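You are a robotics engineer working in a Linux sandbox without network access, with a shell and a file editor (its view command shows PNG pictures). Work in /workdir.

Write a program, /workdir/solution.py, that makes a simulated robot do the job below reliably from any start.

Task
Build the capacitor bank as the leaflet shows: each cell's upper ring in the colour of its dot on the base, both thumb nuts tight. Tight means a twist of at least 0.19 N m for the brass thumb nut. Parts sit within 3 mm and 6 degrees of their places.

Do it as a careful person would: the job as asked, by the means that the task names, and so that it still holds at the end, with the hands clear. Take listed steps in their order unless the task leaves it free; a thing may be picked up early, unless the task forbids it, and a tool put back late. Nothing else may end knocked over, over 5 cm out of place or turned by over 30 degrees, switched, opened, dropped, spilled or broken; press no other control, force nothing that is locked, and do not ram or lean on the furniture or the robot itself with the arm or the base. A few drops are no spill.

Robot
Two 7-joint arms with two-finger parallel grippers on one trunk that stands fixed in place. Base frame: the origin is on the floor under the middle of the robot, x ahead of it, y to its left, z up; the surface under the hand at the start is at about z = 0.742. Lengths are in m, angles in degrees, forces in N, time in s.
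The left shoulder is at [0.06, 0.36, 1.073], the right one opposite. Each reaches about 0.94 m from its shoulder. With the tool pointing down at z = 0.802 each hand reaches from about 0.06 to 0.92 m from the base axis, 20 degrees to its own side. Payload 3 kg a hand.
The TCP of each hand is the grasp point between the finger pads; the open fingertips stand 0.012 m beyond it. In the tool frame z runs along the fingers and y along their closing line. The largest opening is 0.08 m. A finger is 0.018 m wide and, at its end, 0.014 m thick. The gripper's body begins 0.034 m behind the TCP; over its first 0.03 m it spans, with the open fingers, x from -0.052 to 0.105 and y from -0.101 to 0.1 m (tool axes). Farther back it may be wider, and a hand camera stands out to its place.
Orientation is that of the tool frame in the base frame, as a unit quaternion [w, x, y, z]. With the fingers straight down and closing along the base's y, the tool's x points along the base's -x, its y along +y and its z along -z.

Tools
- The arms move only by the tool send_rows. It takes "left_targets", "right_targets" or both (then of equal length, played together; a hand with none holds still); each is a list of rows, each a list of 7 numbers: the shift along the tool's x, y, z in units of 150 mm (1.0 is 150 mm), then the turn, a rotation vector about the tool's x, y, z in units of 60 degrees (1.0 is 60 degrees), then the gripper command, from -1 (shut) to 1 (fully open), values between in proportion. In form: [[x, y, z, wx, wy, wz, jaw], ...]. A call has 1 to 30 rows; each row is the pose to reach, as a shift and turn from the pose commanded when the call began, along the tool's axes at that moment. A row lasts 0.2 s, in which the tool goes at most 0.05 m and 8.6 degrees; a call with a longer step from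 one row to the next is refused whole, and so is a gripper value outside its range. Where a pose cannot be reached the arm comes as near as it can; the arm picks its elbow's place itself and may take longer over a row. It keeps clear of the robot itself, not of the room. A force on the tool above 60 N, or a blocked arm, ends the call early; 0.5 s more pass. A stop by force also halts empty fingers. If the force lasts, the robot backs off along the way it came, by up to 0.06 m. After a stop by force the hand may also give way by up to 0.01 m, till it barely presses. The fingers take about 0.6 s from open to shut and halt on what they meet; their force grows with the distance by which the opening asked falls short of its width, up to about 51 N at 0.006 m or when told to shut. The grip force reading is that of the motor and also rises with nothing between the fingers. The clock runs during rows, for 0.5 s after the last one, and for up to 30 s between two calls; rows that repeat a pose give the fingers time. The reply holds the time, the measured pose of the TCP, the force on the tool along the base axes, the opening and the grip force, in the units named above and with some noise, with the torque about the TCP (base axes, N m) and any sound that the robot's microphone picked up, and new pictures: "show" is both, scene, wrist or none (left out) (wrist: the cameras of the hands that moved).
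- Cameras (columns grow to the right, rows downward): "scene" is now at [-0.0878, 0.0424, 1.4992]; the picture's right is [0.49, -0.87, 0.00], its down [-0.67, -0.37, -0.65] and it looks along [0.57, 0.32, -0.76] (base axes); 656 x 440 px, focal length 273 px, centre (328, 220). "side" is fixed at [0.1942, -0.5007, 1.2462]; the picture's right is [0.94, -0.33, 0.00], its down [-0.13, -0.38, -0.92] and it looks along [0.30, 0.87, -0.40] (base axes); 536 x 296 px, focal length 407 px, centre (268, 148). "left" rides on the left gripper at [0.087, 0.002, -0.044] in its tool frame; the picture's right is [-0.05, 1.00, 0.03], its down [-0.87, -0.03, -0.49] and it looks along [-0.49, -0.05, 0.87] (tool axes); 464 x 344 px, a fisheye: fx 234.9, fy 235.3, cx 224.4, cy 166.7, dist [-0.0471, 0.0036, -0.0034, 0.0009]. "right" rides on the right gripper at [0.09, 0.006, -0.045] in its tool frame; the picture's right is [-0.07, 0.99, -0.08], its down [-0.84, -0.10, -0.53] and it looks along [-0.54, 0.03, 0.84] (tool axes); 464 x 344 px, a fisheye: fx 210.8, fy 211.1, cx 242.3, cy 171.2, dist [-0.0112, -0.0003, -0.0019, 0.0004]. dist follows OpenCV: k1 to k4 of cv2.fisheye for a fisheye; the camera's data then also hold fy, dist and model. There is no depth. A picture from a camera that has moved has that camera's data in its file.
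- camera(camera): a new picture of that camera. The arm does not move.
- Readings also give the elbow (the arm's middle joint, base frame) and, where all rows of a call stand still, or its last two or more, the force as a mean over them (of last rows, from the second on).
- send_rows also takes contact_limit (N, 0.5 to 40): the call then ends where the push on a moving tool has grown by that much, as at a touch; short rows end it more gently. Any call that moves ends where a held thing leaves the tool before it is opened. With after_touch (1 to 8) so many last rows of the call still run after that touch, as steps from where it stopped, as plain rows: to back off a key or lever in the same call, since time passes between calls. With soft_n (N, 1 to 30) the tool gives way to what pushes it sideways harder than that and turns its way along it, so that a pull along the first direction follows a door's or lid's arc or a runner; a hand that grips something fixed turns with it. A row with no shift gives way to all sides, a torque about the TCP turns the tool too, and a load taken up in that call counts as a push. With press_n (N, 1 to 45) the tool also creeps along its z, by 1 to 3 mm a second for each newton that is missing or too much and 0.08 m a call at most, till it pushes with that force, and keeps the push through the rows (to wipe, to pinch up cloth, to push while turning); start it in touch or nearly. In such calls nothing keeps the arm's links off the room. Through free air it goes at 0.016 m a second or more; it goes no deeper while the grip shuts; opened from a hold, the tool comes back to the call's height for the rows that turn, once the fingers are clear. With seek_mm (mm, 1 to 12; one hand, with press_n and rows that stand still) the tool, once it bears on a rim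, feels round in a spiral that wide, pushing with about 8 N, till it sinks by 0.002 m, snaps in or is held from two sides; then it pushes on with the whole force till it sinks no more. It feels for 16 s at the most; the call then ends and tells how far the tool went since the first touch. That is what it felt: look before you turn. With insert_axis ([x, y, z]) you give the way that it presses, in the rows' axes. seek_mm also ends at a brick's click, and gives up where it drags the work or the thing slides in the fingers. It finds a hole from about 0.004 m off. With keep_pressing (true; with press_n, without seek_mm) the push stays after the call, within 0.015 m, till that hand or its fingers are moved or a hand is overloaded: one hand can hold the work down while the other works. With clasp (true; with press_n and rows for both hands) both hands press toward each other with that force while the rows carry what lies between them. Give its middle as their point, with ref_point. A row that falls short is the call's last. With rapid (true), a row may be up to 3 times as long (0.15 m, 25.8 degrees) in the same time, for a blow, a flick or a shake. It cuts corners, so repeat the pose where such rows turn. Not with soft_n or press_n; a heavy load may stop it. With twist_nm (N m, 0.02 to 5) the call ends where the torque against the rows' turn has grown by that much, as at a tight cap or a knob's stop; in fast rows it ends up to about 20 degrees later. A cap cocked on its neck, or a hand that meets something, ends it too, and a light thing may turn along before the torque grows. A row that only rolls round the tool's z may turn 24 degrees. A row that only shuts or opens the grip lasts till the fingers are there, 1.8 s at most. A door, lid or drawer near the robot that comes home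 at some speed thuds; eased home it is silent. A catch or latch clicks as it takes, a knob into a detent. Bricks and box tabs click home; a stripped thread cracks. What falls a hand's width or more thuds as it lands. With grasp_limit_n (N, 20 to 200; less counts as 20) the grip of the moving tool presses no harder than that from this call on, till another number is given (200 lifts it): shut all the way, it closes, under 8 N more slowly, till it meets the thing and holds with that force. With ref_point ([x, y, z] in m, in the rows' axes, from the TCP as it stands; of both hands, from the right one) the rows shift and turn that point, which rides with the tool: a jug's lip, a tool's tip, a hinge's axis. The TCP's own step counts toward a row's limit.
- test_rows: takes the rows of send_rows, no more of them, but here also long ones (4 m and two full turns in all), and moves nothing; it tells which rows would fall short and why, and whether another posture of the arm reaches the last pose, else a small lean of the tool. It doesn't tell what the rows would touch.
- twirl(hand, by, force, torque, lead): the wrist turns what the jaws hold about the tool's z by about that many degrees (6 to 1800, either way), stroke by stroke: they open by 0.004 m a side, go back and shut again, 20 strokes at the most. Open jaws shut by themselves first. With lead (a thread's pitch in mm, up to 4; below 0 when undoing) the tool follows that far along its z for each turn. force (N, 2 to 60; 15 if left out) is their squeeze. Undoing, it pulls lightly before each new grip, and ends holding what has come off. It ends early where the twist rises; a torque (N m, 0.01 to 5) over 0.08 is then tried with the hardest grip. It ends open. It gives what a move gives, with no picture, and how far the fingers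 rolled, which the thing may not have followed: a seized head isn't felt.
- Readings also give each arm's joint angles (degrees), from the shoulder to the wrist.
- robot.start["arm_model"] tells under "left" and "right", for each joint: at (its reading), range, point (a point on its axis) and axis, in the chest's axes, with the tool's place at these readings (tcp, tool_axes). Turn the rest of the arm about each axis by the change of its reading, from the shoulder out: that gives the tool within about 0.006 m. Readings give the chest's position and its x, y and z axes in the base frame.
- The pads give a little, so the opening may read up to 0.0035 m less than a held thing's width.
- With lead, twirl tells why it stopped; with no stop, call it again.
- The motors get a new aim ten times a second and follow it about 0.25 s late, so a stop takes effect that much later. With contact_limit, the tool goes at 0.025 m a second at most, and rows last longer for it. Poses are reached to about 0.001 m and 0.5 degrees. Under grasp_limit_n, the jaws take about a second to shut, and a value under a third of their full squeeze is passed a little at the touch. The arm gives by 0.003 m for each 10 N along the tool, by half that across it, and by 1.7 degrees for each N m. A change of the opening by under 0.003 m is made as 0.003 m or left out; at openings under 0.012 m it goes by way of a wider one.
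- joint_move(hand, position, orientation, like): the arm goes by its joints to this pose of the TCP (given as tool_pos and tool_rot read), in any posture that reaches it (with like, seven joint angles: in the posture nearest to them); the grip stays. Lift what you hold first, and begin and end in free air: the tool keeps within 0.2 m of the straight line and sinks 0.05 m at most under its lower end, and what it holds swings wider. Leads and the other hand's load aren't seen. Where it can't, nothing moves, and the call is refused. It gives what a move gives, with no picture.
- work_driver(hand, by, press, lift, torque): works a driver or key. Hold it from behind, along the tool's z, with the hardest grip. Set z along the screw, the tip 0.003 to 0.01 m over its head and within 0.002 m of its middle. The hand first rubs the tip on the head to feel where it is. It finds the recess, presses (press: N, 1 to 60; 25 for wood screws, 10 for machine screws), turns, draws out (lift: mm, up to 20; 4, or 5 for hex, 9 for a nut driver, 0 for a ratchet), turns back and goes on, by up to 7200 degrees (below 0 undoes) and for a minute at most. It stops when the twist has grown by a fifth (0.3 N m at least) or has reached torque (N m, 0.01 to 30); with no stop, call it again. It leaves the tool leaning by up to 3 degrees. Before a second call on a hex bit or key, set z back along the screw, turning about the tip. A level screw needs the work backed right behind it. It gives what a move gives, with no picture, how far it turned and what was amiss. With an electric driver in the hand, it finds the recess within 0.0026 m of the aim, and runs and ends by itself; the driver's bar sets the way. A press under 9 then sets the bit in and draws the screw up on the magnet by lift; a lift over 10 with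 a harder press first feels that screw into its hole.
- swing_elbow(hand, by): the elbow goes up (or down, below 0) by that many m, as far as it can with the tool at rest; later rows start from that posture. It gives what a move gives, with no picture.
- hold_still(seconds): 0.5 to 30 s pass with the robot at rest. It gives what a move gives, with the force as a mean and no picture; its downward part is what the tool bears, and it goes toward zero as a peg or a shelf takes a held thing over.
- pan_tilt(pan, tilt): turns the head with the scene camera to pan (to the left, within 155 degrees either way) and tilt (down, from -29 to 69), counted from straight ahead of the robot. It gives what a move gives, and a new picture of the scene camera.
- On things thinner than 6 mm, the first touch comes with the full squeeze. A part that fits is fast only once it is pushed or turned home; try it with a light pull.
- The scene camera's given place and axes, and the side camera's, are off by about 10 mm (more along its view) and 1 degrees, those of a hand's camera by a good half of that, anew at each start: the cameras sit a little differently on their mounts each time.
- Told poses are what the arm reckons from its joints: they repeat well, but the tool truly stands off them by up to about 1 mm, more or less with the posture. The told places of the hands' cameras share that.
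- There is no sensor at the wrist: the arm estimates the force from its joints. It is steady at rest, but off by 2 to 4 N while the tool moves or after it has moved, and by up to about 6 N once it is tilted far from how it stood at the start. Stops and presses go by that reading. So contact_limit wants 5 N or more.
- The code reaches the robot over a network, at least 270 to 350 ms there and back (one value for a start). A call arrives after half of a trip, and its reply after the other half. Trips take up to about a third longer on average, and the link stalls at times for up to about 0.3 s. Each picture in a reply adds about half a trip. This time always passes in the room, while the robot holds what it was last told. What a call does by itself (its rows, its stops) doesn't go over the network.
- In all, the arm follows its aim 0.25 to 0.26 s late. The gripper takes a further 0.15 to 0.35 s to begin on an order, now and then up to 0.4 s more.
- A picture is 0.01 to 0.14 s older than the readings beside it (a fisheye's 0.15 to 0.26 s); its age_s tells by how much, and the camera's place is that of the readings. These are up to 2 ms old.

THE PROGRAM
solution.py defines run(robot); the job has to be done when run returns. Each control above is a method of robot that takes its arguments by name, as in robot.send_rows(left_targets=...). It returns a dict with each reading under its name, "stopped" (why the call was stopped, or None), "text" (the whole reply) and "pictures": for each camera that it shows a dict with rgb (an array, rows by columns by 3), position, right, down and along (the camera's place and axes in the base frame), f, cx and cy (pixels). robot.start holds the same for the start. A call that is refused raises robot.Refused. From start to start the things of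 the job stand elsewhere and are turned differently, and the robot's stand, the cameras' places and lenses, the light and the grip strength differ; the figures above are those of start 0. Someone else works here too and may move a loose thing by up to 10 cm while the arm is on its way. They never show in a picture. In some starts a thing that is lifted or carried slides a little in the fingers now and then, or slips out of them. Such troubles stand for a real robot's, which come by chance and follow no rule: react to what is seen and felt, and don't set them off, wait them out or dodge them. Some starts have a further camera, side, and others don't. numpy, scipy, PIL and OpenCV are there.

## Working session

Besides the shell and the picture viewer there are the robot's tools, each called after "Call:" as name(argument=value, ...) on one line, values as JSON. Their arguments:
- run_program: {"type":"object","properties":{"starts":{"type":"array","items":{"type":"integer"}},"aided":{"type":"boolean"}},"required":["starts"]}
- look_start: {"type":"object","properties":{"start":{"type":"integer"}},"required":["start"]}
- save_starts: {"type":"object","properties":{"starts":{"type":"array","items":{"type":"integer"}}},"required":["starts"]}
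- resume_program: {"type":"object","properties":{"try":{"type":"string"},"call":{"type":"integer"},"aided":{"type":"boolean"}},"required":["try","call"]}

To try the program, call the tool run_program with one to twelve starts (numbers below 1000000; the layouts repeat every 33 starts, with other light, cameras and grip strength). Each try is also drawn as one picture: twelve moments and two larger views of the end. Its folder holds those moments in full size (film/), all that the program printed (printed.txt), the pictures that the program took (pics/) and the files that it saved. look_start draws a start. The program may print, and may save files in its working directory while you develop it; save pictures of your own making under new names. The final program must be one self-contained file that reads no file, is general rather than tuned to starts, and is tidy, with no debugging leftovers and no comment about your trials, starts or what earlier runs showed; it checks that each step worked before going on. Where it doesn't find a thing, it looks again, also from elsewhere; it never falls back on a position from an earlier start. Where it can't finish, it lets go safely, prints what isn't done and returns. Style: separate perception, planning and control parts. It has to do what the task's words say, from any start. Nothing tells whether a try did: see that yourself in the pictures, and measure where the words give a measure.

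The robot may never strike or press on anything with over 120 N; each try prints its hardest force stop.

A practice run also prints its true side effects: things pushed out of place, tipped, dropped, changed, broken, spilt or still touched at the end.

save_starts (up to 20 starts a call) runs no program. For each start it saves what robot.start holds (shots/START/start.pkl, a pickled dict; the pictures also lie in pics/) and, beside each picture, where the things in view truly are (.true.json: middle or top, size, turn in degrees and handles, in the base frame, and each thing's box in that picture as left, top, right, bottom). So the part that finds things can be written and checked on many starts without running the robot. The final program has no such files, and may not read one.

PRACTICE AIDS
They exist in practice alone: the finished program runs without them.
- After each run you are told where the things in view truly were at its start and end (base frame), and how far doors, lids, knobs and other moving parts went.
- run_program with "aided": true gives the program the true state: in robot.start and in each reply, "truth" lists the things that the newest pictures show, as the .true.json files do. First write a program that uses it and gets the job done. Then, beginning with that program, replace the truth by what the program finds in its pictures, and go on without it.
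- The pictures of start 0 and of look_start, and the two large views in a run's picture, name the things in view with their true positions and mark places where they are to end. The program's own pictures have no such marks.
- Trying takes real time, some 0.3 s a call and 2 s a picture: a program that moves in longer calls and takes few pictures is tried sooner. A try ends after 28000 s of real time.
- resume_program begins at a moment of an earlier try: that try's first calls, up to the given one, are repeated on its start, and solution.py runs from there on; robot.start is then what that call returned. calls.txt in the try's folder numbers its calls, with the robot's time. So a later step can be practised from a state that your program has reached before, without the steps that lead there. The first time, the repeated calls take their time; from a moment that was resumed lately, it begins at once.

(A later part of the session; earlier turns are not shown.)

```bash
cd /workdir && cat src/e_find.py
```

```text
# ======================================================================================
# Perception: finding things
# ======================================================================================

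# How a part may rest: the tilt of its z and the height of its middle (mm).
STANCES = {"link": [(0, 3)], "frame": [(0, 4.5)], "bar": [(0, 4)], "cell": [(90, 17.5), (0, 39), (180, 39)],
           "red post": [(0, 11), (108, 7.7)], "black post": [(0, 11), (108, 7.7)], "nut": [(0, 6.5), (180, 6.5), (90, 13)]}
MAIN_PAINT = {"link": "copper", "frame": "dark", "bar": "white", "cell": "blue",
              "red post": "brass", "black post": "brass", "nut": "brass"}
GROUNDS = np.array([0, 14.5, 7, 22]) * MM  # the bench, the base or the board's rails, a flat part, the tray
DRAGS = lattice(*[[0, -7 * MM, 7 * MM]] * 2, [0]).reshape(-1, 3)  # how the work may have shifted the loose base
SURE = 0.22


@dataclass
class Area:
    """A rectangle on the bench top: ranges of x and y in a level frame."""
    frame: np.ndarray
    x: tuple
    y: tuple

    def grid(self, step, heights=(0.0,)):
        return carry(self.frame, lattice(np.arange(*self.x, step), np.arange(*self.y, step), heights))

    def holds(self, points):
        x, y, _ = np.moveaxis(carry(inverse(self.frame), points), -1, 0)
        return (self.x[0] < x) & (x < self.x[1]) & (self.y[0] < y) & (y < self.y[1])


def best_views(views, point, count, screens=()):
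    """The nearest views that look down on a point."""
    good = [v for v in views if angle_between(v.place - point, Z) < 66 and v.shows(point, screens)]
    return sorted(good, key=lambda v: length(v.place - point))[:count]


def likeness(shape, frames, views, screens=(), swapped=False):
    """For each of a stack of poses, how well the colours there agree with each of the shape's paints (0 to 1)."""
    spots, paints = shape.painted_spots
    if swapped:
        paints = np.array([PAINTS.index({"red": "black", "black": "red"}.get(paint, paint)) for paint in PAINTS])[paints]
    points, normals = carry(frames, spots[:, 0]), spots[:, 1] @ frames[:, :3, :3].transpose(0, 2, 1)
    groups, agreed, total = np.equal.outer(paints, np.unique(paints)).astype(float), 0, 1e-6
    for view in views:
        looks, seen = view.paint_at(points, paints)
        weight = np.maximum((unit(view.place - points) * normals).sum(-1), 0) * (view.shows(points, screens) if screens else seen)
        agreed, total = agreed + (looks * weight) @ groups, total + weight @ groups
    return np.average(np.sqrt(agreed / total), -1, np.minimum(total, 8)) ** 2 if views else np.zeros(len(frames))


def colour_seeds(views, area, paint, solids, count):
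    """Places in space that have this paint in the views that show them, the clearest first."""
    points = area.grid(5 * MM, np.array([6, 13, 20, 28, 37, 47, 58, 70, 84, 98, 112]) * MM)
    total, weights, witnesses = 0, 2.0, 0
    for view in views:
        looks, seen = view.paint_at(points, PAINTS.index(paint))
        weight = seen / ((points - view.place) ** 2).sum(-1)
        total, weights, witnesses = total + looks * weight, weights + weight, witnesses + seen
    score = total / weights * (witnesses > 1)
    likely = score > 0.1
    score[likely] *= np.min([solid.distance(points[likely]) for solid in solids], axis=0) > 3 * MM
    return points[tuple(peaks(ndimage.gaussian_filter(score, (1.4, 1.4, 0.6)), (7, 7, 9), 0.2, count).T)]


def search_colours(shape, seed, tilt, lowest, views):
    """The pose near a seed, at this tilt and with its middle not under the lowest, whose colours agree best."""
    rng, reach = np.random.default_rng(1), length(shape.spots[:, 0], axis=1).max()
    spread = np.array([0.25 * reach, 0.25 * reach, 0.2 * reach, 25])
    trials = np.c_[seed + rng.normal(size=(250, 3)) * spread[:3], rng.uniform(0, 360, 250)]
    for _ in range(6):
        trials[:, 2] = np.maximum(trials[:, 2], lowest)
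        frames = pose(trials[:, :3], turn(Z, trials[:, 3]) @ turn(X, tilt))
        scores = likeness(shape, frames, views)
        best, spread = np.argsort(-scores)[:8], spread * 0.65
        trials = np.repeat(trials[best], 8, axis=0) + rng.normal(size=(64, 4)) * spread
    return scores[best[0]], frames[best[0]]


def guess_by_colour(kind, shape, views, area, solids):
    guesses = []
    for seed in colour_seeds(views, area, MAIN_PAINT[kind], solids, 14):
        near = best_views(views, seed, 4, solids)
        found = [search_colours(shape, seed, tilt, area.frame[2, 3] + height * shape.unit, near) for tilt, height in STANCES[kind]]
        guesses += [guess for score, guess in found if score > max(0.2, 0.6 * max(other for other, _ in found))]
    return guesses


def guess_by_outline(shape, paint, views, area, ground, yaws, count, step=2 * MM):
    """Level poses, standing so high over the bench, in which the edges and the paint of a flat top show best."""
    rim, face = shape.top
    points = area.grid(step, [ground + face[0, 2] - shape.spots[:, 0, 2].min()])[:, :, 0]
    edges, painted, weights = 0, 0, 2.0
    for view in views:
        colours, (looks, seen) = np.log(view.colours(points) + 10), view.paint_at(points, PAINTS.index(paint))
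        slope = cv2.Sobel(colours, -1, 0, 1) + 1j * cv2.Sobel(colours, -1, 1, 0)
        weight = seen / ((points - view.place) ** 2).sum(-1)
        edges = edges + weight * (slope ** 2).sum(-1) / ((abs(slope) ** 2).sum(-1) + 0.6)
        painted, weights = painted + weight * looks, weights + weight
    size = [fft.next_fast_len(n + 40) for n in edges.shape]
    edges, painted = (fft.fft2((image / weights).astype(np.complex64), size) for image in (edges, painted))

    def mean_under(spectrum, offsets, values):
        stencil = np.zeros_like(spectrum)
        np.add.at(stencil, tuple((np.rint(offsets[:, :2] / step).astype(int) % size).T), values)
        return fft.ifft2(spectrum * fft.fft2(stencil).conj()).real[:len(points), :points.shape[1]] / len(offsets)

    rotations = turn(Z, yaws)
    scores = [mean_under(edges, rim[:, 0] @ rotation.T, -(rim[:, 1] @ rotation.T @ [1, 1j, 0]) ** 2)
              * np.sqrt(abs(mean_under(painted, face @ rotation.T, 1)) + 0.03) for rotation in rotations]
    best = np.argmax(scores, 0)
    return [pose(points[i, j] - face[0, 2] * Z, area.frame[:3, :3] @ rotations[best[i, j]])
            for i, j in peaks(np.max(scores, 0), 7, 0.06, count)]


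def settled(kind, shape, frame, bench):
    """The pose set exactly into its stance, and onto the bench, where it is nearly so."""
    axis = frame[:3, 2]
    for tilt, height in STANCES[kind]:
        if abs(angle_between(axis, Z) - tilt) < (1.5 if kind in BEAMS else 5):
            frame = pose(frame[:3, 3], turn(unit(np.cross(Z, axis)), tilt - angle_between(axis, Z)) @ frame[:3, :3])
            if frame[2, 3] < bench + (height + 2.5 * (height < 30)) * shape.unit:  # in the tray a cell stands a little higher
                frame[2, 3] = bench + height * shape.unit
    return frame


def sureness_of(shape, frame, support, views, screens, least_agreement=0.0):
    """From edges and colours; nil if the colours would agree better with red and black swapped."""
    screens = list(screens) + [solid.moved(frame) for solid in shape.solids]
    agreed, swapped = (likeness(shape, frame[None], views, screens, swap)[0] for swap in (False, True))
    return support ** 2 * np.sqrt(max(agreed, least_agreement)) * (agreed > swapped - 1e-6)


def judge(kind, shape, guess, views, screens, bench):
    """Refines a guess in several views. Returns how sure it is that the part is there, and its pose."""
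    frame, _ = fit(shape, guess, views, LEVEL * [1, 1, 8, 1, 1, 1], (6, 4, 3, 2) if kind == "cell" else (3, 2), screens)
    frame, support = fit(shape, settled(kind, shape, frame, bench), views, LEVEL, (2, 2), screens)
    if 0.4 < support < 0.8:
        tilted, more = fit(shape, frame, views, FREE, (4, 3, 3, 2, 2), screens)
        if more > support + (0.22 if kind == "link" else 0.1):
            frame, support = tilted, more - 0.05
    if kind == "cell" and not sureness_of(shape, frame, support, views, screens):
        frame = frame @ pose(rotation=turn(X, 180))
    return sureness_of(shape, frame, support, views, screens), settled(kind, shape, frame, bench)


def near_solids(solids, point, reach):
    return [solid for solid in solids if solid.distance(point) < reach]


def find_parts(kind, shape, views, area, solids, hints, thorough):
    """Candidates (sureness, pose) for parts of a kind; unless thorough, only as such parts are laid out."""
    guesses, found = list(hints), []
    if kind != "cell":
        yaws = {"frame": np.arange(-90, 90, 1.5), "bar": np.arange(-90, 90, 1.5), "link": np.arange(-90, 90, 6)}.get(kind, [0])
        for ground in GROUNDS if thorough else GROUNDS[:2 if kind == "link" else 1]:
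            guesses += guess_by_outline(shape, MAIN_PAINT[kind], views, area, ground, yaws, 4 + COUNTS[kind])
    if kind == "cell" or (thorough and kind not in BEAMS):
        guesses += guess_by_colour(kind, shape, views, area, solids)
    for guess in guesses:
        screens = near_solids(solids, guess[:3, 3], 0.1 + max(SIZES[kind]) * MM / 2)
        near = best_views(views, guess[:3, 3], 5, screens)
        if len(near) > 1 and likeness(shape, guess[None], near)[0] > 0.15:
            found.append(judge(kind, shape, guess, near, screens, area.frame[2, 3]))
    return found


def find_plate(shape, views, area, yaws):
    """The pose of a large dark plate that lies on the bench, or None."""
    guesses = guess_by_outline(shape, "dark", views, area, 0, yaws, 4, 3 * MM)
    fits = [fit(shape, guess, views, LEVEL, (6, 4, 3, 2)) for guess in guesses]
    frame, support = max(fits, key=lambda result: result[1], default=(None, 0))
    return frame if support > 0.35 else None


def print_agreement(views, frame, x_range, y_range):
    """How well the views agree on fine detail, for each point of a grid on the x-y plane of a frame."""
    total, squares, count = 0, 1e-3, 0
    for view in views:
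        points, colours = level_map(view, frame, x_range, y_range, 4 * MM)
        grey = np.log(colours.mean(-1) + 10)
        seen = view.paint_at(points, 0)[1]
        detail = np.clip(cv2.GaussianBlur(grey, (0, 0), 0.8) - cv2.GaussianBlur(grey, (0, 0), 3), -0.1, 0.1) * seen
        total, squares, count = total + detail, squares + detail ** 2, count + seen
    return (total ** 2 - squares) / (count * (count - 1) + 2)


def find_leaflet(views, mat):
    """The leaflet on its stand behind the mat, as a solid, or None: the plane in which the views agree on its print."""
    def plane(values):
        return mat @ pose(values[0] * Y, turn(Z, values[1]) @ turn(X, LEAFLET_LEAN))

    def agreement(values):
        return print_agreement(views, plane(values), (-0.26, 0.24), (0.02, 0.24)).mean()

    best = max(lattice(np.arange(0.08, 0.3, 0.012), np.arange(-20, 21, 5)).reshape(-1, 2), key=agreement)
    for share in (0.5, 0.3, 0.15):
        best = max(best + share * lattice([-0.012, 0, 0.012], [-5, 0, 5]).reshape(-1, 2), key=agreement)
    columns = print_agreement(views, plane(best), (-0.4, 0.4), (0.05, 0.26)).mean(1)
    printed, _ = ndimage.label(ndimage.binary_closing(columns > 0.3 * np.percentile(columns, 80), np.ones(9)))
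    span = -0.4 + 4 * MM * np.flatnonzero(printed == np.argmax(np.bincount(printed, printed > 0)))
    half_width = np.ptp(span) / 2 + 8 * MM
    if not 0.12 < half_width < 0.3:
        return None
    return Solid(plane(best) @ pose([span.mean(), 0.72 * half_width, -0.08]), (half_width, 0.72 * half_width, 0.08))


# ======================================================================================
# Perception: what is known of the bench
# ======================================================================================

@dataclass(eq=False)
class Part:
    kind: str
    frame: np.ndarray
    built_in: bool = False


class Scene:
    """The base, the fixtures round it, and the parts where they were last seen."""

    def __init__(self, base, scale):
        self.begin(base, scale)

    def begin(self, base, scale):
        """Knows of nothing but the base, and is wary of where the fixtures may be."""
        self.base, self.scale, self.unit = base, scale, scale * MM
        self.shapes, self.base_shape = kit_shapes(scale), base_shape(scale)
        self.mat = base @ pose(-BASE_HEIGHT * self.unit * Z)
        self.bench = self.mat[2, 3]
        self.area = Area(self.mat, (-0.55, 0.55), (-0.35, 0.3))
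        self.parts, self.hints = [], []  # hints: places into which a part may have dropped
        self.fixtures = {"bench": self.block((-1, -0.35, -0.05), (1.5, 1, 0)),
                         "wall": self.block((-1, -1, -1), (-0.3, 1, 2)),
                         "tray": self.block((-0.4, -0.2, 0), (-0.17, 0.2, 0.09)),
                         "instruments": self.block((0.38, -0.05, 0), (1.5, 1, 0.15)),
                         "leaflet": Solid(self.mat @ pose(0.06 * Y, turn(X, LEAFLET_LEAN)) @ pose(-0.2 * Z), (0.35, 0.38, 0.2))}

    def block(self, low, high):
        return Solid(self.mat @ pose(np.add(low, high) / 2), np.subtract(high, low) / 2)

    def around(self, point, reach):
        x, y, _ = carry(inverse(self.mat), point)
        return Area(self.mat, (x - reach, x + reach), (y - reach, y + reach))

    def solids_of(self, part):
        return [solid.moved(part.frame) for solid in self.shapes[part.kind].solids]

    def solids(self, without=None):
        return (list(self.fixtures.values()) + [solid.moved(self.base) for solid in self.base_shape.solids]
                + [solid for part in self.parts if part is not without for solid in self.solids_of(part)])

    def loose(self, kind):
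        return [part for part in self.parts if part.kind == kind and not part.built_in]

    def is_on_bank(self, part):
        return (abs(carry(inverse(self.base), part.frame[:3, 3])[:2]) < self.base_shape.solids[0].half[:2]).all()

    def missing(self):
        return [kind for kind, count in COUNTS.items() if sum(part.kind == kind for part in self.parts) < count]

    def find_fixtures(self, views):
        """Replaces the first wary guesses of the fixtures by what the views show. Tells whether all were found."""
        mat = find_plate(mat_shape(), views, self.area, np.arange(-30, 30, 0.5))
        if mat is None:
            return False
        self.mat = pose([*mat[:2, 3], self.bench], turn(Z, heading(mat[:3, 0])))
        self.area = Area(self.mat, (-0.45, 0.52), (-0.23, 0.42))
        self.fixtures.update({name: self.block(*corners) for name, corners in FURNITURE.items()})
        leaflet = find_leaflet(views, self.mat)
        self.fixtures["leaflet"] = leaflet or self.fixtures["leaflet"]
        return self.find_tray(views, self.area) and leaflet is not None

    def find_tray(self, views, area):
        shape = tray_shape(self.scale)
        tray = find_plate(shape, views, area, np.arange(0, 180, 2))
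        if tray is not None:
            self.fixtures["tray"] = shape.solids[0].moved(tray)
        return tray is not None

    def tray_places(self):
        """The poses of cells that stand in the tray's holes, either way up."""
        tray, height = self.fixtures["tray"], self.bench + CELL_IN_TRAY * self.unit
        return [pose([*carry(tray.frame, [x, y, 0])[:2], height], turn(X, tilt)) for x, y, _ in tray.holes for tilt in (0, 180)]

    def add_board(self):
        """The links' board lies under their row."""
        links = np.array([part.frame[:3, 3] for part in self.parts if part.kind == "link"])
        links = links[links[:, 2] > self.bench + 8 * MM]
        if len(links) > 1:
            along = np.linalg.svd(links - links.mean(0))[2][0]
            middle = links.mean(0) - (3 * self.unit + 0.01) * Z
            self.fixtures["board"] = Solid(pose(middle, turn(Z, heading(along))), (0.135, 0.02, 0.01))
            self.fixtures["board's foot"] = Solid(pose(middle - 7 * MM * Z, turn(Z, heading(along))), (0.14, 0.05, 0.01))

    def find_missing(self, views, area, thorough=False):
        """Adds the parts that are not known yet and show in the area."""
        for group in (["frame", "bar"], ["cell"], ["link"], ["nut", "red post", "black post"]):
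            found = []
            for kind in [kind for kind in group if kind in self.missing()]:
                hints = [hint.frame for hint in self.hints if hint.kind == kind] + self.tray_places() * (kind == "cell")
                found += [(sureness, Part(kind, frame))
                          for sureness, frame in find_parts(kind, self.shapes[kind], views, area, self.solids(), hints, thorough)]
            for sureness, part in sorted(found, key=lambda candidate: -candidate[0]):
                if sureness > SURE and part.kind in self.missing() and self.has_room(part):
                    self.parts.append(part)

    def has_room(self, part):
        """Whether a part could be there, on the bench and without sharing its place with another."""
        for other in self.parts:
            rise = other.frame[2, 3] - part.frame[2, 3]
            if other is not part and abs(rise) < 0.025 and (other.kind == part.kind or other.kind not in BEAMS):
                inside = carry(part.frame, 0.6 * self.shapes[part.kind].spots[:, 0]) + rise * Z
                if np.mean(np.min([solid.distance(inside) for solid in self.solids_of(other)], 0) < 0) > 0.25:
                    return False
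        return self.fixtures["bench"].distance(np.r_[part.frame[:2, 3], self.bench - 0.01]) < 0

    def screens(self, frame, without=None, reach=0.3):
        return near_solids(self.solids(without), frame[:3, 3], reach)

    def see_part(self, part, guess, views, spread, reaches):
        """How sure it is that the part is near a guess, and its pose there."""
        shape, screens = self.shapes[part.kind], self.screens(guess, part)
        frame, support = fit(shape, guess, views, spread, reaches, screens)
        sureness = sureness_of(shape, frame, support, views, screens, 0.2 * (part.kind in ("link", "nut")))  # glare can bleach these
        trace("see", part.kind, shape, guess, frame, views, screens, support, sureness)
        return sureness, frame

    def see_resting(self, part, views):
        """The pose of a part near where it was last seen, or None if the last view doesn't show it there.

        Only views from two places tell its height.
        """
        frame, turns = part.frame, part.kind in PLATES or abs(part.frame[2, 2]) < 0.9
        spread = np.array([5 * MM, 5 * MM, 0.1 * MM, 0.05, 0.05, 5 if turns else 0.01])
        views = [view for view in views if not self.fixtures["leaflet"].hides(view.place, frame[:3, 3])] or views
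        if len(views) > 1:
            ray = views[0].place - frame[:3, 3]
            guesses = [shifted(frame, rise * MM * ray / ray[2]) for rise in (0, -3, 3, -6, 6)]
            _, frame = max((self.see_part(part, guess, views, spread * [1, 1, 10, 1, 1, 1], FINE) for guess in guesses), key=first)
            frame = settled(part.kind, self.shapes[part.kind], frame, self.bench)
        sureness, frame = max((self.see_part(part, frame, views[-1:], spread, reaches) for reaches in (FINE, COARSE)), key=first)
        return frame if sureness > 0.6 * SURE else None

    def see_placed(self, part, place, views):
        """The pose of a part near its place, or None. It is taken to sit flat, unless the views speak against that."""
        flat_sureness, flat = self.see_part(part, place, views, SEATED, FINE)
        free_sureness, free = max((self.see_part(part, guess, views, FREE, FINE) for guess in (part.frame, shifted(place, 4 * MM * Z))), key=first)
        if max(flat_sureness, free_sureness) < 0.8 * SURE:
            return None
        return flat if flat_sureness > 0.72 * free_sureness else free

    def see_nut(self, nut, seat, view):
        """The pose of a nut on the rod over its seat, or None."""
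        sureness, frame = max((self.see_part(nut, shifted(seat, rise * MM * Z), [view], UPRIGHT, (3, 2, 2)) for rise in (0, 2, 4, 6)), key=first)
        return frame if sureness > SURE else None

    def bank(self):
        """The base with all that is built on it, as one shape."""
        shape = Shape(quorum=150).join(self.base_shape, np.eye(4))
        for part in self.parts:
            if part.built_in:
                shape.join(self.shapes[part.kind], inverse(self.base) @ part.frame)
        return shape

    def see_bank(self, views):
        """Brings the bank to where the views show it, and the views into line with it. Returns those that show it."""
        bank, seen = self.bank(), []
        screens = [solid for part in self.parts if not part.built_in for solid in self.solids_of(part)]
        for view in views:
            guesses = [shifted(self.base, drag) for drag in DRAGS]
            frame, support = best_fit(bank, guesses, [view], DRIFT, COARSE, screens, pose(view.tool[:3, 3]), enough=0.55)
            trace("base", "base", bank, self.base, frame, [view], screens, support, 0)
            if support > (0.35 if is_near(frame, self.base, 2 * MM) else 0.5):
                seen.append((view, frame))
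        if seen:
            self.move_base(np.mean([frame for _, frame in seen], axis=0))
        for view, frame in seen:
            view.drift = self.base @ inverse(frame) @ view.drift
        return [view for view, _ in seen]

    def find_bank(self, views):
        """Finds the bank, also if it has been moved a long way. Returns the views that show it."""
        for view in views:
            found = find_base(view, self.base[:3, 3], 0.28)
            if found and abs(found[1] / self.scale - 1) < 0.03 and not is_near(found[0], self.base, 3 * MM):
                self.move_base(found[0])
        return self.see_bank(views)

    def move_base(self, frame):
        """The base can only slide on the bench; it takes along what is built on it."""
        frame = pose([*frame[:2, 3], self.base[2, 3]], turn(Z, heading(frame[:3, 0])))
        for part in self.parts:
            if part.built_in:
                part.frame = frame @ inverse(self.base) @ part.frame
        self.base = frame

    def see_held(self, part, held, slack, view):
        """The pose of a part in the tool's frame, or None. It is taken to lie as it did, unless the view speaks against that.

        Between the pads it can only slide and swivel, and twist by the slack of a grip that is askew.
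        """
        if part.kind in POSTS:  # too little of a post shows past the fingers
            return held
        shape, tool, screens = self.shapes[part.kind], view.tool, self.screens(view.tool, part, 0.12)
        frame, support = fit(shape, tool @ held, [view], GRIPPED, (3, 2, 2), screens, tool)
        trace("kept", part.kind, shape, tool @ held, frame, [view], screens, support, 0)
        if support < 0.78:
            spread = np.array([3 * MM, (0.3 + 0.1 * slack) * MM, 3 * MM, 0.3 + slack, 6, 0.3 + slack])
            slides = lattice([-6 * MM, 0, 6 * MM], [0], [-4 * MM, 0, 4 * MM, 8 * MM], [0], [-16, -8, 0, 8, 16], [0]).reshape(-1, 6)
            guesses = np.array([nudged(tool @ held, slide, tool) for slide in slides])
            guesses = [tool @ held, *guesses[np.argsort(-likeness(shape, guesses, [view]))[:12 * (support < 0.55)]]]
            slid, more = best_fit(shape, guesses, [view], spread, (20, 14, *COARSE) if slack > 3 else COARSE, screens, tool, enough=0.7)
            if more > support + 0.1:
                frame, support = slid, more
        trace("held", part.kind, shape, tool @ held, frame, [view], screens, support, 0)
        return inverse(tool) @ frame if support > 0.45 else None

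    def review(self, views, area, carried):
        """Forgets the loose parts that these views should show and don't, and finds what is missing in the area."""
        self.find_bank(views)
        if area.holds(self.fixtures["tray"].frame[:3, 3]):
            self.find_tray(views, self.around(self.fixtures["tray"].frame[:3, 3], 0.24))
        for part in [part for part in self.parts if not part.built_in and part not in carried and area.holds(part.frame[:3, 3])]:
            screens = self.screens(part.frame, part)
            near = best_views(views, part.frame[:3, 3], 4, screens)
            if len(near) > 1:
                sureness, part.frame = judge(part.kind, self.shapes[part.kind], part.frame, near, screens, self.bench)
                if sureness < SURE:
                    self.parts.remove(part)
        for thorough in (False, True):
            self.find_missing(views, area, thorough)


def trace(*args):
    pass
```

```bash
cd /workdir && cat src/b_shapes.py src/d_fit.py
```

```text
@dataclass
class Solid:
    """A box, or a cylinder about its frame's z, with half sizes along the frame's axes."""
    frame: np.ndarray
    half: tuple
    round: bool = False
    holes: tuple = ()  # (x, y, radius) of bores along z that can be seen through

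    def moved(self, frame):
        return Solid(frame @ self.frame, self.half, self.round, self.holes)

    def local(self, points):
        return (points - self.frame[:3, 3]) @ self.frame[:3, :3]

    def distance(self, points):
        local = np.abs(self.local(points))
        if self.round:
            beyond = np.stack([np.hypot(local[..., 0], local[..., 1]) - self.half[0], local[..., 2] - self.half[2]], -1)
        else:
            beyond = local - self.half
        return length(np.maximum(beyond, 0), axis=-1) + np.minimum(beyond.max(-1), 0)

    def hides(self, eye, points):
        """Which points lie behind this solid as seen from the eye."""
        start, half = self.local(eye), np.maximum(np.array(self.half) - 0.3 * MM, 0)
        way = self.local(points) - start + 1e-12
        a, b = (-half - start) / way, (half - start) / way
        enter, leave = np.minimum(a, b).max(-1), np.minimum(np.maximum(a, b).min(-1), 1)
        if self.round:
            speed = (way[..., :2] ** 2).sum(-1)
            nearest = -(way[..., :2] @ start[:2]) / speed
            chord = np.sqrt(np.maximum(nearest ** 2 - (start[:2] @ start[:2] - half[0] ** 2) / speed, 0))
            enter, leave = np.maximum(enter, nearest - chord), np.minimum(leave, nearest + chord)
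        hidden = np.maximum(enter, 0) < leave
        for x, y, radius in self.holes:
            ends = [length(start[:2] + t[..., None] * way[..., :2] - [x, y], axis=-1) for t in (enter, leave)]
            hidden &= np.maximum(*ends) > radius + 0.1 * MM
        return hidden


PAINTS = ["blue", "red", "copper", "brass", "black", "dark", "white"]


class Shape:
    """A thing's surface, sampled for comparison with pictures. It is put together in mm.

    An edge sample holds a point, the edge's direction and the normals of the faces on either side;
    a marked one shows also where it is no outline. A spot holds a point and its normal, and has a paint.
    """

    def __init__(self, scale=1.0, spacing=2.0, quorum=15):
        self.unit, self.spacing, self.quorum = scale * MM, spacing, quorum  # quorum: the edge samples that have to show
        self.solids, self.edges, self.marked = [], np.zeros((0, 4, 3)), np.zeros(0, bool)
        self.spots, self.paints = np.zeros((0, 2, 3)), np.zeros(0, str)

    def steps(self, start, end, coarse=1):
        count = np.clip(round(length(np.subtract(end, start)) / self.spacing / coarse), 1, 40)
        return np.linspace(start, end, 2 * count + 1)[1::2]

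    def add_edges(self, points, direction, one_side, other_side, marked=True):
        rows = np.stack(np.broadcast_arrays(points * self.unit, direction, one_side, other_side), -2).reshape(-1, 4, 3)
        self.edges, self.marked = np.r_[self.edges, rows], np.r_[self.marked, np.full(len(rows), marked)]

    def add_spots(self, points, normals, paint):
        rows = np.stack(np.broadcast_arrays(points * self.unit, normals), -2).reshape(-1, 2, 3)
        self.spots, self.paints = np.r_[self.spots, rows], np.r_[self.paints, np.full(len(rows), paint)]

    def spokes(self, radius, coarse=1, least=12):
        angles = np.linspace(0, 2 * np.pi, max(least, round(2 * np.pi * radius / self.spacing / coarse)), endpoint=False)
        return np.stack([np.cos(angles), np.sin(angles), 0 * angles], -1)

    def turned(self, profile, centre=(0, 0, 0)):
        """Adds a round body: (radius, height, paint of what follows), up its outside and inward on top."""
        corners, paints = np.array([row[:2] for row in profile], float), [row[2] for row in profile]
        normals = unit(np.diff(corners, axis=0) @ [[0, -1], [1, 0]])
        for k, (normal, start, end) in enumerate(zip(normals, corners, corners[1:])):
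            if k:
                out, before = self.spokes(start[0]), normals[k - 1]
                self.add_edges(centre + start[0] * out + start[1] * Z, np.cross(Z, out), before[0] * out + before[1] * Z,
                               normal[0] * out + normal[1] * Z, paints[k] != paints[k - 1] or normal @ before < 0.3)
            for radius, height in self.steps(start, end, 2):
                out = self.spokes(radius, 2.5, 8)
                self.add_spots(centre + radius * out + height * Z, normal[0] * out + normal[1] * Z, paints[k])
            if end[1] > start[1]:
                out, radius = self.spokes(0, least=40), min(start[0], end[0])
                sides = [(normal[0] * out + normal[1] * Z) @ turn(Z, angle) for angle in (-4.5, 4.5)]
                points = np.array([centre + r * out + height * Z for r, height in self.steps(start, end)])
                self.add_edges(points, normal[0] * Z - normal[1] * out, *sides, marked=False)
                self.solids.append(Solid(pose((centre + (start[1] + end[1]) / 2 * Z) * self.unit),
                                         np.array([radius, radius, (end[1] - start[1]) / 2]) * self.unit, True))
        return self

    def plate(self, size, paint, holes=(), chamfer=0.0, centre=(0, 0, 0)):
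        """Adds a box with chamfered bores (x, y, radius) along z."""
        half, axes = np.array(size) / 2, np.eye(3)
        for k, one, other in itertools.product(range(3), (-1, 1), (-1, 1)):
            sides = one * axes[k - 1], other * axes[k - 2]
            self.add_edges(centre + self.steps(*[half * (sum(sides) + end * axes[k]) for end in (-1, 1)]), axes[k], *sides,
                           marked=paint != "copper")  # on copper a glint hides the edge
        for k, side in itertools.product(range(3), (-1, 1)):
            points = lattice(*[[side * h] if i == k else self.steps(-h, h, 2) for i, h in enumerate(half)]).reshape(-1, 3)
            for x, y, radius in holes:
                points = points[length(points[:, :2] - [x, y], axis=1) > radius + chamfer + 0.5]
            self.add_spots(centre + points, side * axes[k], paint)
        for (x, y, radius), side in itertools.product(holes, (-1, 1)):
            out, mouth = self.spokes(radius, least=30), np.add(centre, [x, y, side * half[2]])
            slope = unit(side * Z - out)
            self.add_edges(mouth + (radius + chamfer) * out, np.cross(Z, out), side * Z, slope)
            self.add_edges(mouth + radius * out - side * chamfer * Z, np.cross(Z, out), slope, -out, False)
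        self.solids.append(Solid(pose(np.array(centre) * self.unit), half * self.unit, False, np.array(holes) * self.unit))
        return self

    def join(self, other, frame):
        """Adds another shape's edges and solids at a pose."""
        edges = other.edges @ frame[:3, :3].T
        edges[:, 0] += frame[:3, 3]
        self.edges, self.marked = np.r_[self.edges, edges], np.r_[self.marked, other.marked]
        self.solids += [solid.moved(frame) for solid in other.solids]
        return self

    @cached_property
    def painted_spots(self):
        """Some spots of each paint, and the index of that paint."""
        order = np.random.default_rng(0).permutation(len(self.spots))
        chosen = [(i, k) for k, paint in enumerate(PAINTS) for i in order[self.paints[order] == paint][:60]]
        return self.spots[[i for i, _ in chosen]], np.array([k for _, k in chosen])

    @cached_property
    def balls(self):
        """Points of the surface as balls without a radius, for clearance."""
        points = self.edges[:, 0]
        points = points[np.unique(np.rint(points / (5 * MM)), axis=0, return_index=True)[1]]
        return np.c_[points, np.zeros(len(points))]

    @cached_property
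    def top(self):
        """The edge samples and the spots' points of the widest face that looks up."""
        face = self.spots[self.spots[:, 1, 2] > 0.99, 0]
        height = face[np.argmax(length(face[:, :2], axis=1)), 2]
        return self.edges[abs(self.edges[:, 0, 2] - height) < 1e-6], face[abs(face[:, 2] - height) < 1e-6]

    def facing(self, eye):
        """The edge samples that show from a place in the shape's frame, and which of them are outlines."""
        fronts = np.einsum("nij,nj->ni", self.edges[:, 2:], eye - self.edges[:, 0]) > 0
        shown = (fronts[:, 0] != fronts[:, 1]) | (self.marked & fronts.all(1))
        for solid in self.solids:
            shown[shown] = ~solid.hides(eye, self.edges[shown, 0])
        return self.edges[shown], ~fronts[shown].all(1)


# ======================================================================================
# The kit and the hand
# ======================================================================================
# The kit's sizes are nominal and in mm; its one common scale is measured on the base. The base's frame
# lies on its top face between the rods, with x from the red end to the black end and the dots at -y.
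# Every other part has its frame in its middle; a cell's z points to its red ring.

PITCH = 42
SEATS = (np.arange(6) - 2.5) * PITCH
DOTS = np.array([[x, -31.6, 0.0] for x in SEATS])
RODS = (-142, 142)
POCKETS = (-2 * PITCH, 0, 2 * PITCH)
ROD_HEIGHT, SPACER_HEIGHT, POCKET_HEIGHT, BASE_HEIGHT = 98, 16, 3.9, 14
SIZES = {"link": (67.7, 19.75, 6), "frame": (308, 50, 9), "bar": (308, 28, 8), "cell": (35, 35, 78),
         "red post": (20, 20, 22), "black post": (20, 20, 22), "nut": (26, 26, 13)}
COUNTS = {"link": 5, "frame": 1, "bar": 1, "cell": 6, "red post": 1, "black post": 1, "nut": 2}
BEAMS = ("frame", "bar")
PLATES = ("link", *BEAMS)
POSTS = ("red post", "black post")
CELL_BODY, CELL_IN_TRAY = 64, 43
NUT_RUN, THREAD_PITCH = 5.3, 1  # a nut's way from the start of the thread down to the bar, and its way in a turn

# The workplace is built round its grey mat: corners (m) of what is fixed, from the mat's middle.
FURNITURE = {"bench": ((-1, -0.212, -0.05), (1.5, 1, 0)),
             "wall": ((-1, -1.5, -1), (-0.437, 1, 2)),
             "back wall": ((-1, 0.48, -1), (2, 1, 2)),
             "instruments": ((0.475, 0.045, 0), (1.5, 0.2, 0.1)),
             "fuse holder": ((0.445, 0.085, 0), (0.48, 0.135, 0.05)),
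             "wiring chart": ((0.55, 0.2, 0), (1.5, 1, 0.35))}
LEAFLET_LEAN = 60


def with_dots(shape):
    for dot, paint in zip(DOTS, itertools.cycle(["red", "black"])):
        shape.turned([(5.5, 0, ""), (4.5, 0, paint), (0, 0, "")], dot)
    return shape


def base_shape(scale):
    shape = with_dots(Shape(scale).plate((314.5, 75, BASE_HEIGHT), "", centre=(0, 0, -BASE_HEIGHT / 2)))
    for x in RODS:
        shape.turned([(9, 0, ""), (8, 0, "black"), (8, SPACER_HEIGHT, "black"), (2.8, SPACER_HEIGHT, ""),
                      (2.8, ROD_HEIGHT, ""), (0, ROD_HEIGHT, "")], x * X)
    for x, end in itertools.product(POCKETS, (-1, 1)):
        shape.plate((2.6, 27, POCKET_HEIGHT), "", centre=(x + 36.15 * end, 0, POCKET_HEIGHT / 2))
        for y in (-12.2, 12.2):
            shape.plate((16.7, 2.6, POCKET_HEIGHT), "", centre=(x + 26.5 * end, y, POCKET_HEIGHT / 2))
    return shape


def mat_shape():
    return Shape(spacing=12).plate((770, 380, 0.1), "")


def tray_shape(scale):
    return Shape(scale, 4).plate((207, 133, 22), "black", [(x, y, 19.5) for x in (-72, 0, 72) for y in (-35, 35)])


def kit_shapes(scale):
    def post(paint):
        return Shape(scale, 1.2).turned([(0, -11, "brass"), (9.8, -11, "brass"), (9.8, -5.3, "brass"), (5, -5.3, paint),
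                                         (5, 8.8, paint), (3.5, 10.8, paint), (0, 10.8, "")])

    rod_holes = [(x, 0, 3.8) for x in RODS]
    return {
        "link": Shape(scale).plate(SIZES["link"], "copper", [(-21, 0, 4.4), (21, 0, 4.4)], 1),
        "frame": Shape(scale, 3).plate(SIZES["frame"], "dark", rod_holes + [(x, 0, 18.15) for x in SEATS], 1.5),
        "bar": Shape(scale).plate(SIZES["bar"], "white", rod_holes + [(x, 0, 5.8) for x in SEATS[::5]], 1.5),
        "cell": Shape(scale, 2.5).turned([
            (0, -39, ""), (2.9, -38.8, ""), (2.9, -34, ""), (7.9, -34, ""), (7.9, -32, "black"), (16.1, -32, "black"),
            (17.4, -30.7, "black"), (17.4, -24, "blue"), (17.4, 24, "red"), (17.4, 30.7, "red"), (16.1, 32, "red"),
            (7.9, 32, ""), (7.9, 34, ""), (2.9, 34, ""), (2.9, 38.8, ""), (0, 39, "")]),
        "red post": post("red"),
        "black post": post("black"),
        "nut": Shape(scale, 1.5).turned([(0, -6.5, ""), (3.8, -6.5, "brass"), (7, -6.5, "brass"), (7, -2.5, "brass"),
                                         (12.45, -2.5, "brass"), (12.45, 6.5, "brass"), (3.8, 6.5, ""), (0, 6.5, "")])}


MAX_OPENING = 80 * MM
FINGERTIP = 12 * MM


def mirrored(low, high):
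    """A box of one finger and its twin on the other."""
    return [(np.array(low), np.array(high)),
            (np.array([low[0], -high[1], low[2]]), np.array([high[0], -low[1], high[2]]))]


def finger_boxes(opening):
    """The fingers as boxes (lowest and highest corner) in the tool's frame."""
    boxes = []
    for half_x, y0, y1, z0, z1 in ((9, 0, 14, -6, 12), (9, 8, 20, -16, -6), (10, 12, 27, -35, -16)):
        boxes += mirrored([-half_x * MM, opening / 2 + y0 * MM, z0 * MM], [half_x * MM, opening / 2 + y1 * MM, z1 * MM])
    return boxes


def sight_blockers(opening):
    palm = Solid(pose([0, 0, -0.072]), (0.024, 0.105, 0.039))
    return [palm] + [Solid(pose((low + high) / 2), (high - low) / 2 + 2 * MM) for low, high in finger_boxes(opening)]


def box_balls(low, high, rounding, spacing):
    """Balls (x, y, z, radius) that line a box with rounded edges."""
    low, high = np.asarray(low) + rounding, np.asarray(high) - rounding
    grid = lattice(*[np.linspace(a, b, int(np.ceil((b - a) / spacing)) + 1) for a, b in zip(low, high)])
    outside = np.ones(grid.shape[:3], bool)
    outside[1:-1, 1:-1, 1:-1] = False
    return np.c_[grid[outside], np.full(outside.sum(), rounding)]


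def chain_balls(start, end, radius, count):
    return np.c_[np.linspace(start, end, count), np.full(count, radius)]


def moved_balls(frame, balls):
    return np.c_[carry(frame, balls[:, :3]), balls[:, 3]]


def finger_balls(opening, stouter=0.0):
    wider = [stouter, stouter, 0]
    return np.vstack([box_balls(low - wider, high + wider, 0.0, 5 * MM) for low, high in finger_boxes(opening)])


def palm_balls():
    """The hand behind the fingers in the tool's frame: palm, rear box, camera on its bracket, lens, wrist."""
    camera = moved_balls(pose([0.096, 0, -0.064], turn(Y, -34)), box_balls([-15, -18, -15], [15, 18, 15], 2, 7) * MM)
    return np.vstack([box_balls([-21, -102, -104], [21, 102, -34], 8, 10) * MM,
                      box_balls([-30, -40, -104], [30, 40, -44], 12, 14) * MM,
                      box_balls([-52, -18, -83], [-26, 18, -42], 1, 7) * MM,
                      camera, chain_balls(camera[:, :3].mean(0), [0.025, 0, -0.097], 7 * MM, 9),
                      chain_balls([85, 3, -42], [90, 3, -50], 10, 2) * MM,
                      chain_balls([0, 0, -140], [0, 0, -200], 48, 4) * MM,
                      chain_balls([0, -89, -113], [0, 89, -113], 13, 14) * MM,
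                      chain_balls([0, -72, -134], [0, 72, -134], 24, 9) * MM])


PALM = palm_balls()


# ======================================================================================
# Perception: fitting a shape to the edges in pictures
# ======================================================================================

@dataclass
class Match:
    """A shape's edge samples in one view, with the nearest edges of the picture."""
    points: np.ndarray
    across: np.ndarray
    found: np.ndarray
    trust: np.ndarray
    outline: np.ndarray


def match_edges(view, shape, into_camera, reach, screens):
    """Looks for the picture's edges up to reach pixels beside those of the shape."""
    edges, outline = shape.facing(inverse(into_camera)[:3, 3])
    seen = view.shows(carry(view.frame @ into_camera, edges[:, 0]), screens)
    edges, outline = edges[seen], outline[seen]
    if len(edges) < 5:
        return None
    pixels = view.eye.project(carry(into_camera, edges[:, 0]))
    along = unit(view.eye.project(carry(into_camera, edges[:, 0] + 0.1 * MM * edges[:, 1])) - pixels)
    across, offsets = along @ [[0, 1], [-1, 0]], np.arange(-reach - 1, reach + 1.1, 0.5)
    lines = pixels[:, None] + offsets[:, None] * across[:, None]
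    beside = [sample(view.light, lines + side * along[:, None], cv2.INTER_LANCZOS4) for side in (-0.8, 0.8)]
    light, askew = np.mean(beside, 0), length(beside[1] - beside[0], axis=-1)[:, 2:-2] / 1.6
    slope, colours = length(light[:, 2:] - light[:, :-2], axis=-1), np.maximum(light, 0) ** (1 / GAMMA)
    before, here, after = slope[:, :-2], slope[:, 1:-1], slope[:, 2:]
    offsets = offsets[2:-2] + 0.25 * (after - before) / np.maximum(2 * here - before - after, 1e-6)
    contrast = length(colours[:, 3:-1] - colours[:, 1:-3], axis=-1) / (3 + 0.035 * colours[:, 2:-2].mean(-1))
    contrast *= ((here >= before) & (here > after)) * ramp(askew / (here + 1e-6), 0.9, 0.4)
    best = np.arange(len(edges)), np.argmax(contrast / (1.5 + contrast) / (1 + 2 * (offsets / reach) ** 2), axis=1)
    found = (pixels * across).sum(1) + np.clip(offsets[best], -reach - 1, reach + 1)
    return Match(edges[:, 0], across, found, contrast[best] ** 3 / (1 + contrast[best] ** 3), outline)


def align(shape, views, into_cameras, spread, reaches, screens=()):
    """Finds the values for which the shape's edges fall on those of the pictures.

    into_cameras maps values to the shape's pose in each camera; the values are expected within about
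    spread of zero. Returns them, their covariance, and the share of the outline that is borne out.
    """
    values, covariance, support = np.zeros(len(spread)), np.diag(spread ** 2), 0.0
    for reach in reaches:
        matches = [match_edges(view, shape, frame, reach, screens) for view, frame in zip(views, into_cameras(values))]
        if not any(matches):
            return values, covariance, 0.0

        def misses(trial):
            return np.concatenate([(view.eye.project(carry(frame, match.points)) * match.across).sum(1) - match.found
                                   for view, frame, match in zip(views, into_cameras(trial), matches) if match])

        trust = np.concatenate([match.trust for match in matches if match])
        worth = np.concatenate([np.where(match.outline, 1.0, 0.6) for match in matches if match])
        miss = left = misses(values)
        slopes = np.stack([misses(values + step) - miss for step in np.diag(spread) * 1e-3], 1) * 1e3
        for tolerance in (0.6, 0.4, 0.3, 0.25, 0.25):
            weighted = slopes.T * (2 * trust * worth / (1 + (left / (tolerance * reach)) ** 2) ** 1.5)
            doubt = inverse(weighted @ slopes + np.eye(len(spread)))
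            step = -doubt @ (weighted @ miss + values / spread)
            left = miss + slopes @ step
        values, covariance = values + step * spread, doubt * np.outer(spread, spread)
        support = worth @ (trust / (1 + (left / 1.1) ** 6)) / max(worth.sum(), shape.quorum)
    return values, covariance, support


def nudged(frame, values, pivot):
    """The frame, shifted along and turned about the axes of a pivot frame by six values."""
    return pivot @ pose(values[:3], turn(values[3:6], 1)) @ inverse(pivot) @ frame


COARSE, FINE = (9, 7, 5, 4, 3, 2, 2), (4, 3, 2, 2)
LEVEL = np.array([5 * MM, 5 * MM, 0.3 * MM, 0.05, 0.05, 5])
FREE = np.array([5 * MM, 5 * MM, 3 * MM, 5, 5, 5])
SEATED = np.array([MM, MM, 0.03 * MM, 0.02, 0.02, 1])
UPRIGHT = np.array([0.1 * MM, 0.1 * MM, 2 * MM, 0.2, 0.2, 0.01])
GRIPPED = np.array([0.08 * MM, 0.2 * MM, 0.08 * MM, 0.2, 0.3, 0.2])
DRIFT = np.array([2 * MM, 2 * MM, 0.5 * MM, 0.05, 0.05, 1.6])


def fit(shape, guess, views, spread=LEVEL, reaches=FINE, screens=(), pivot=None):
    """The shape's pose near a guess, and how well the pictures bear it out (0 to 1)."""
    pivot = pose(guess[:3, 3]) if pivot is None else pivot
    cameras = inverse(np.array([view.frame for view in views]))
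    values, _, support = align(shape, views, lambda v: cameras @ nudged(guess, v, pivot), spread, reaches, screens)
    return nudged(guess, values, pivot), support


def best_fit(shape, guesses, *how, enough):
    """Fits from one guess after another till one is borne out well enough. Returns the best pose and its support."""
    best = guesses[0], 0.0
    for guess in guesses:
        best = max(best, fit(shape, guess, *how), key=itemgetter(1))
        if best[1] > enough:
            break
    return best
```

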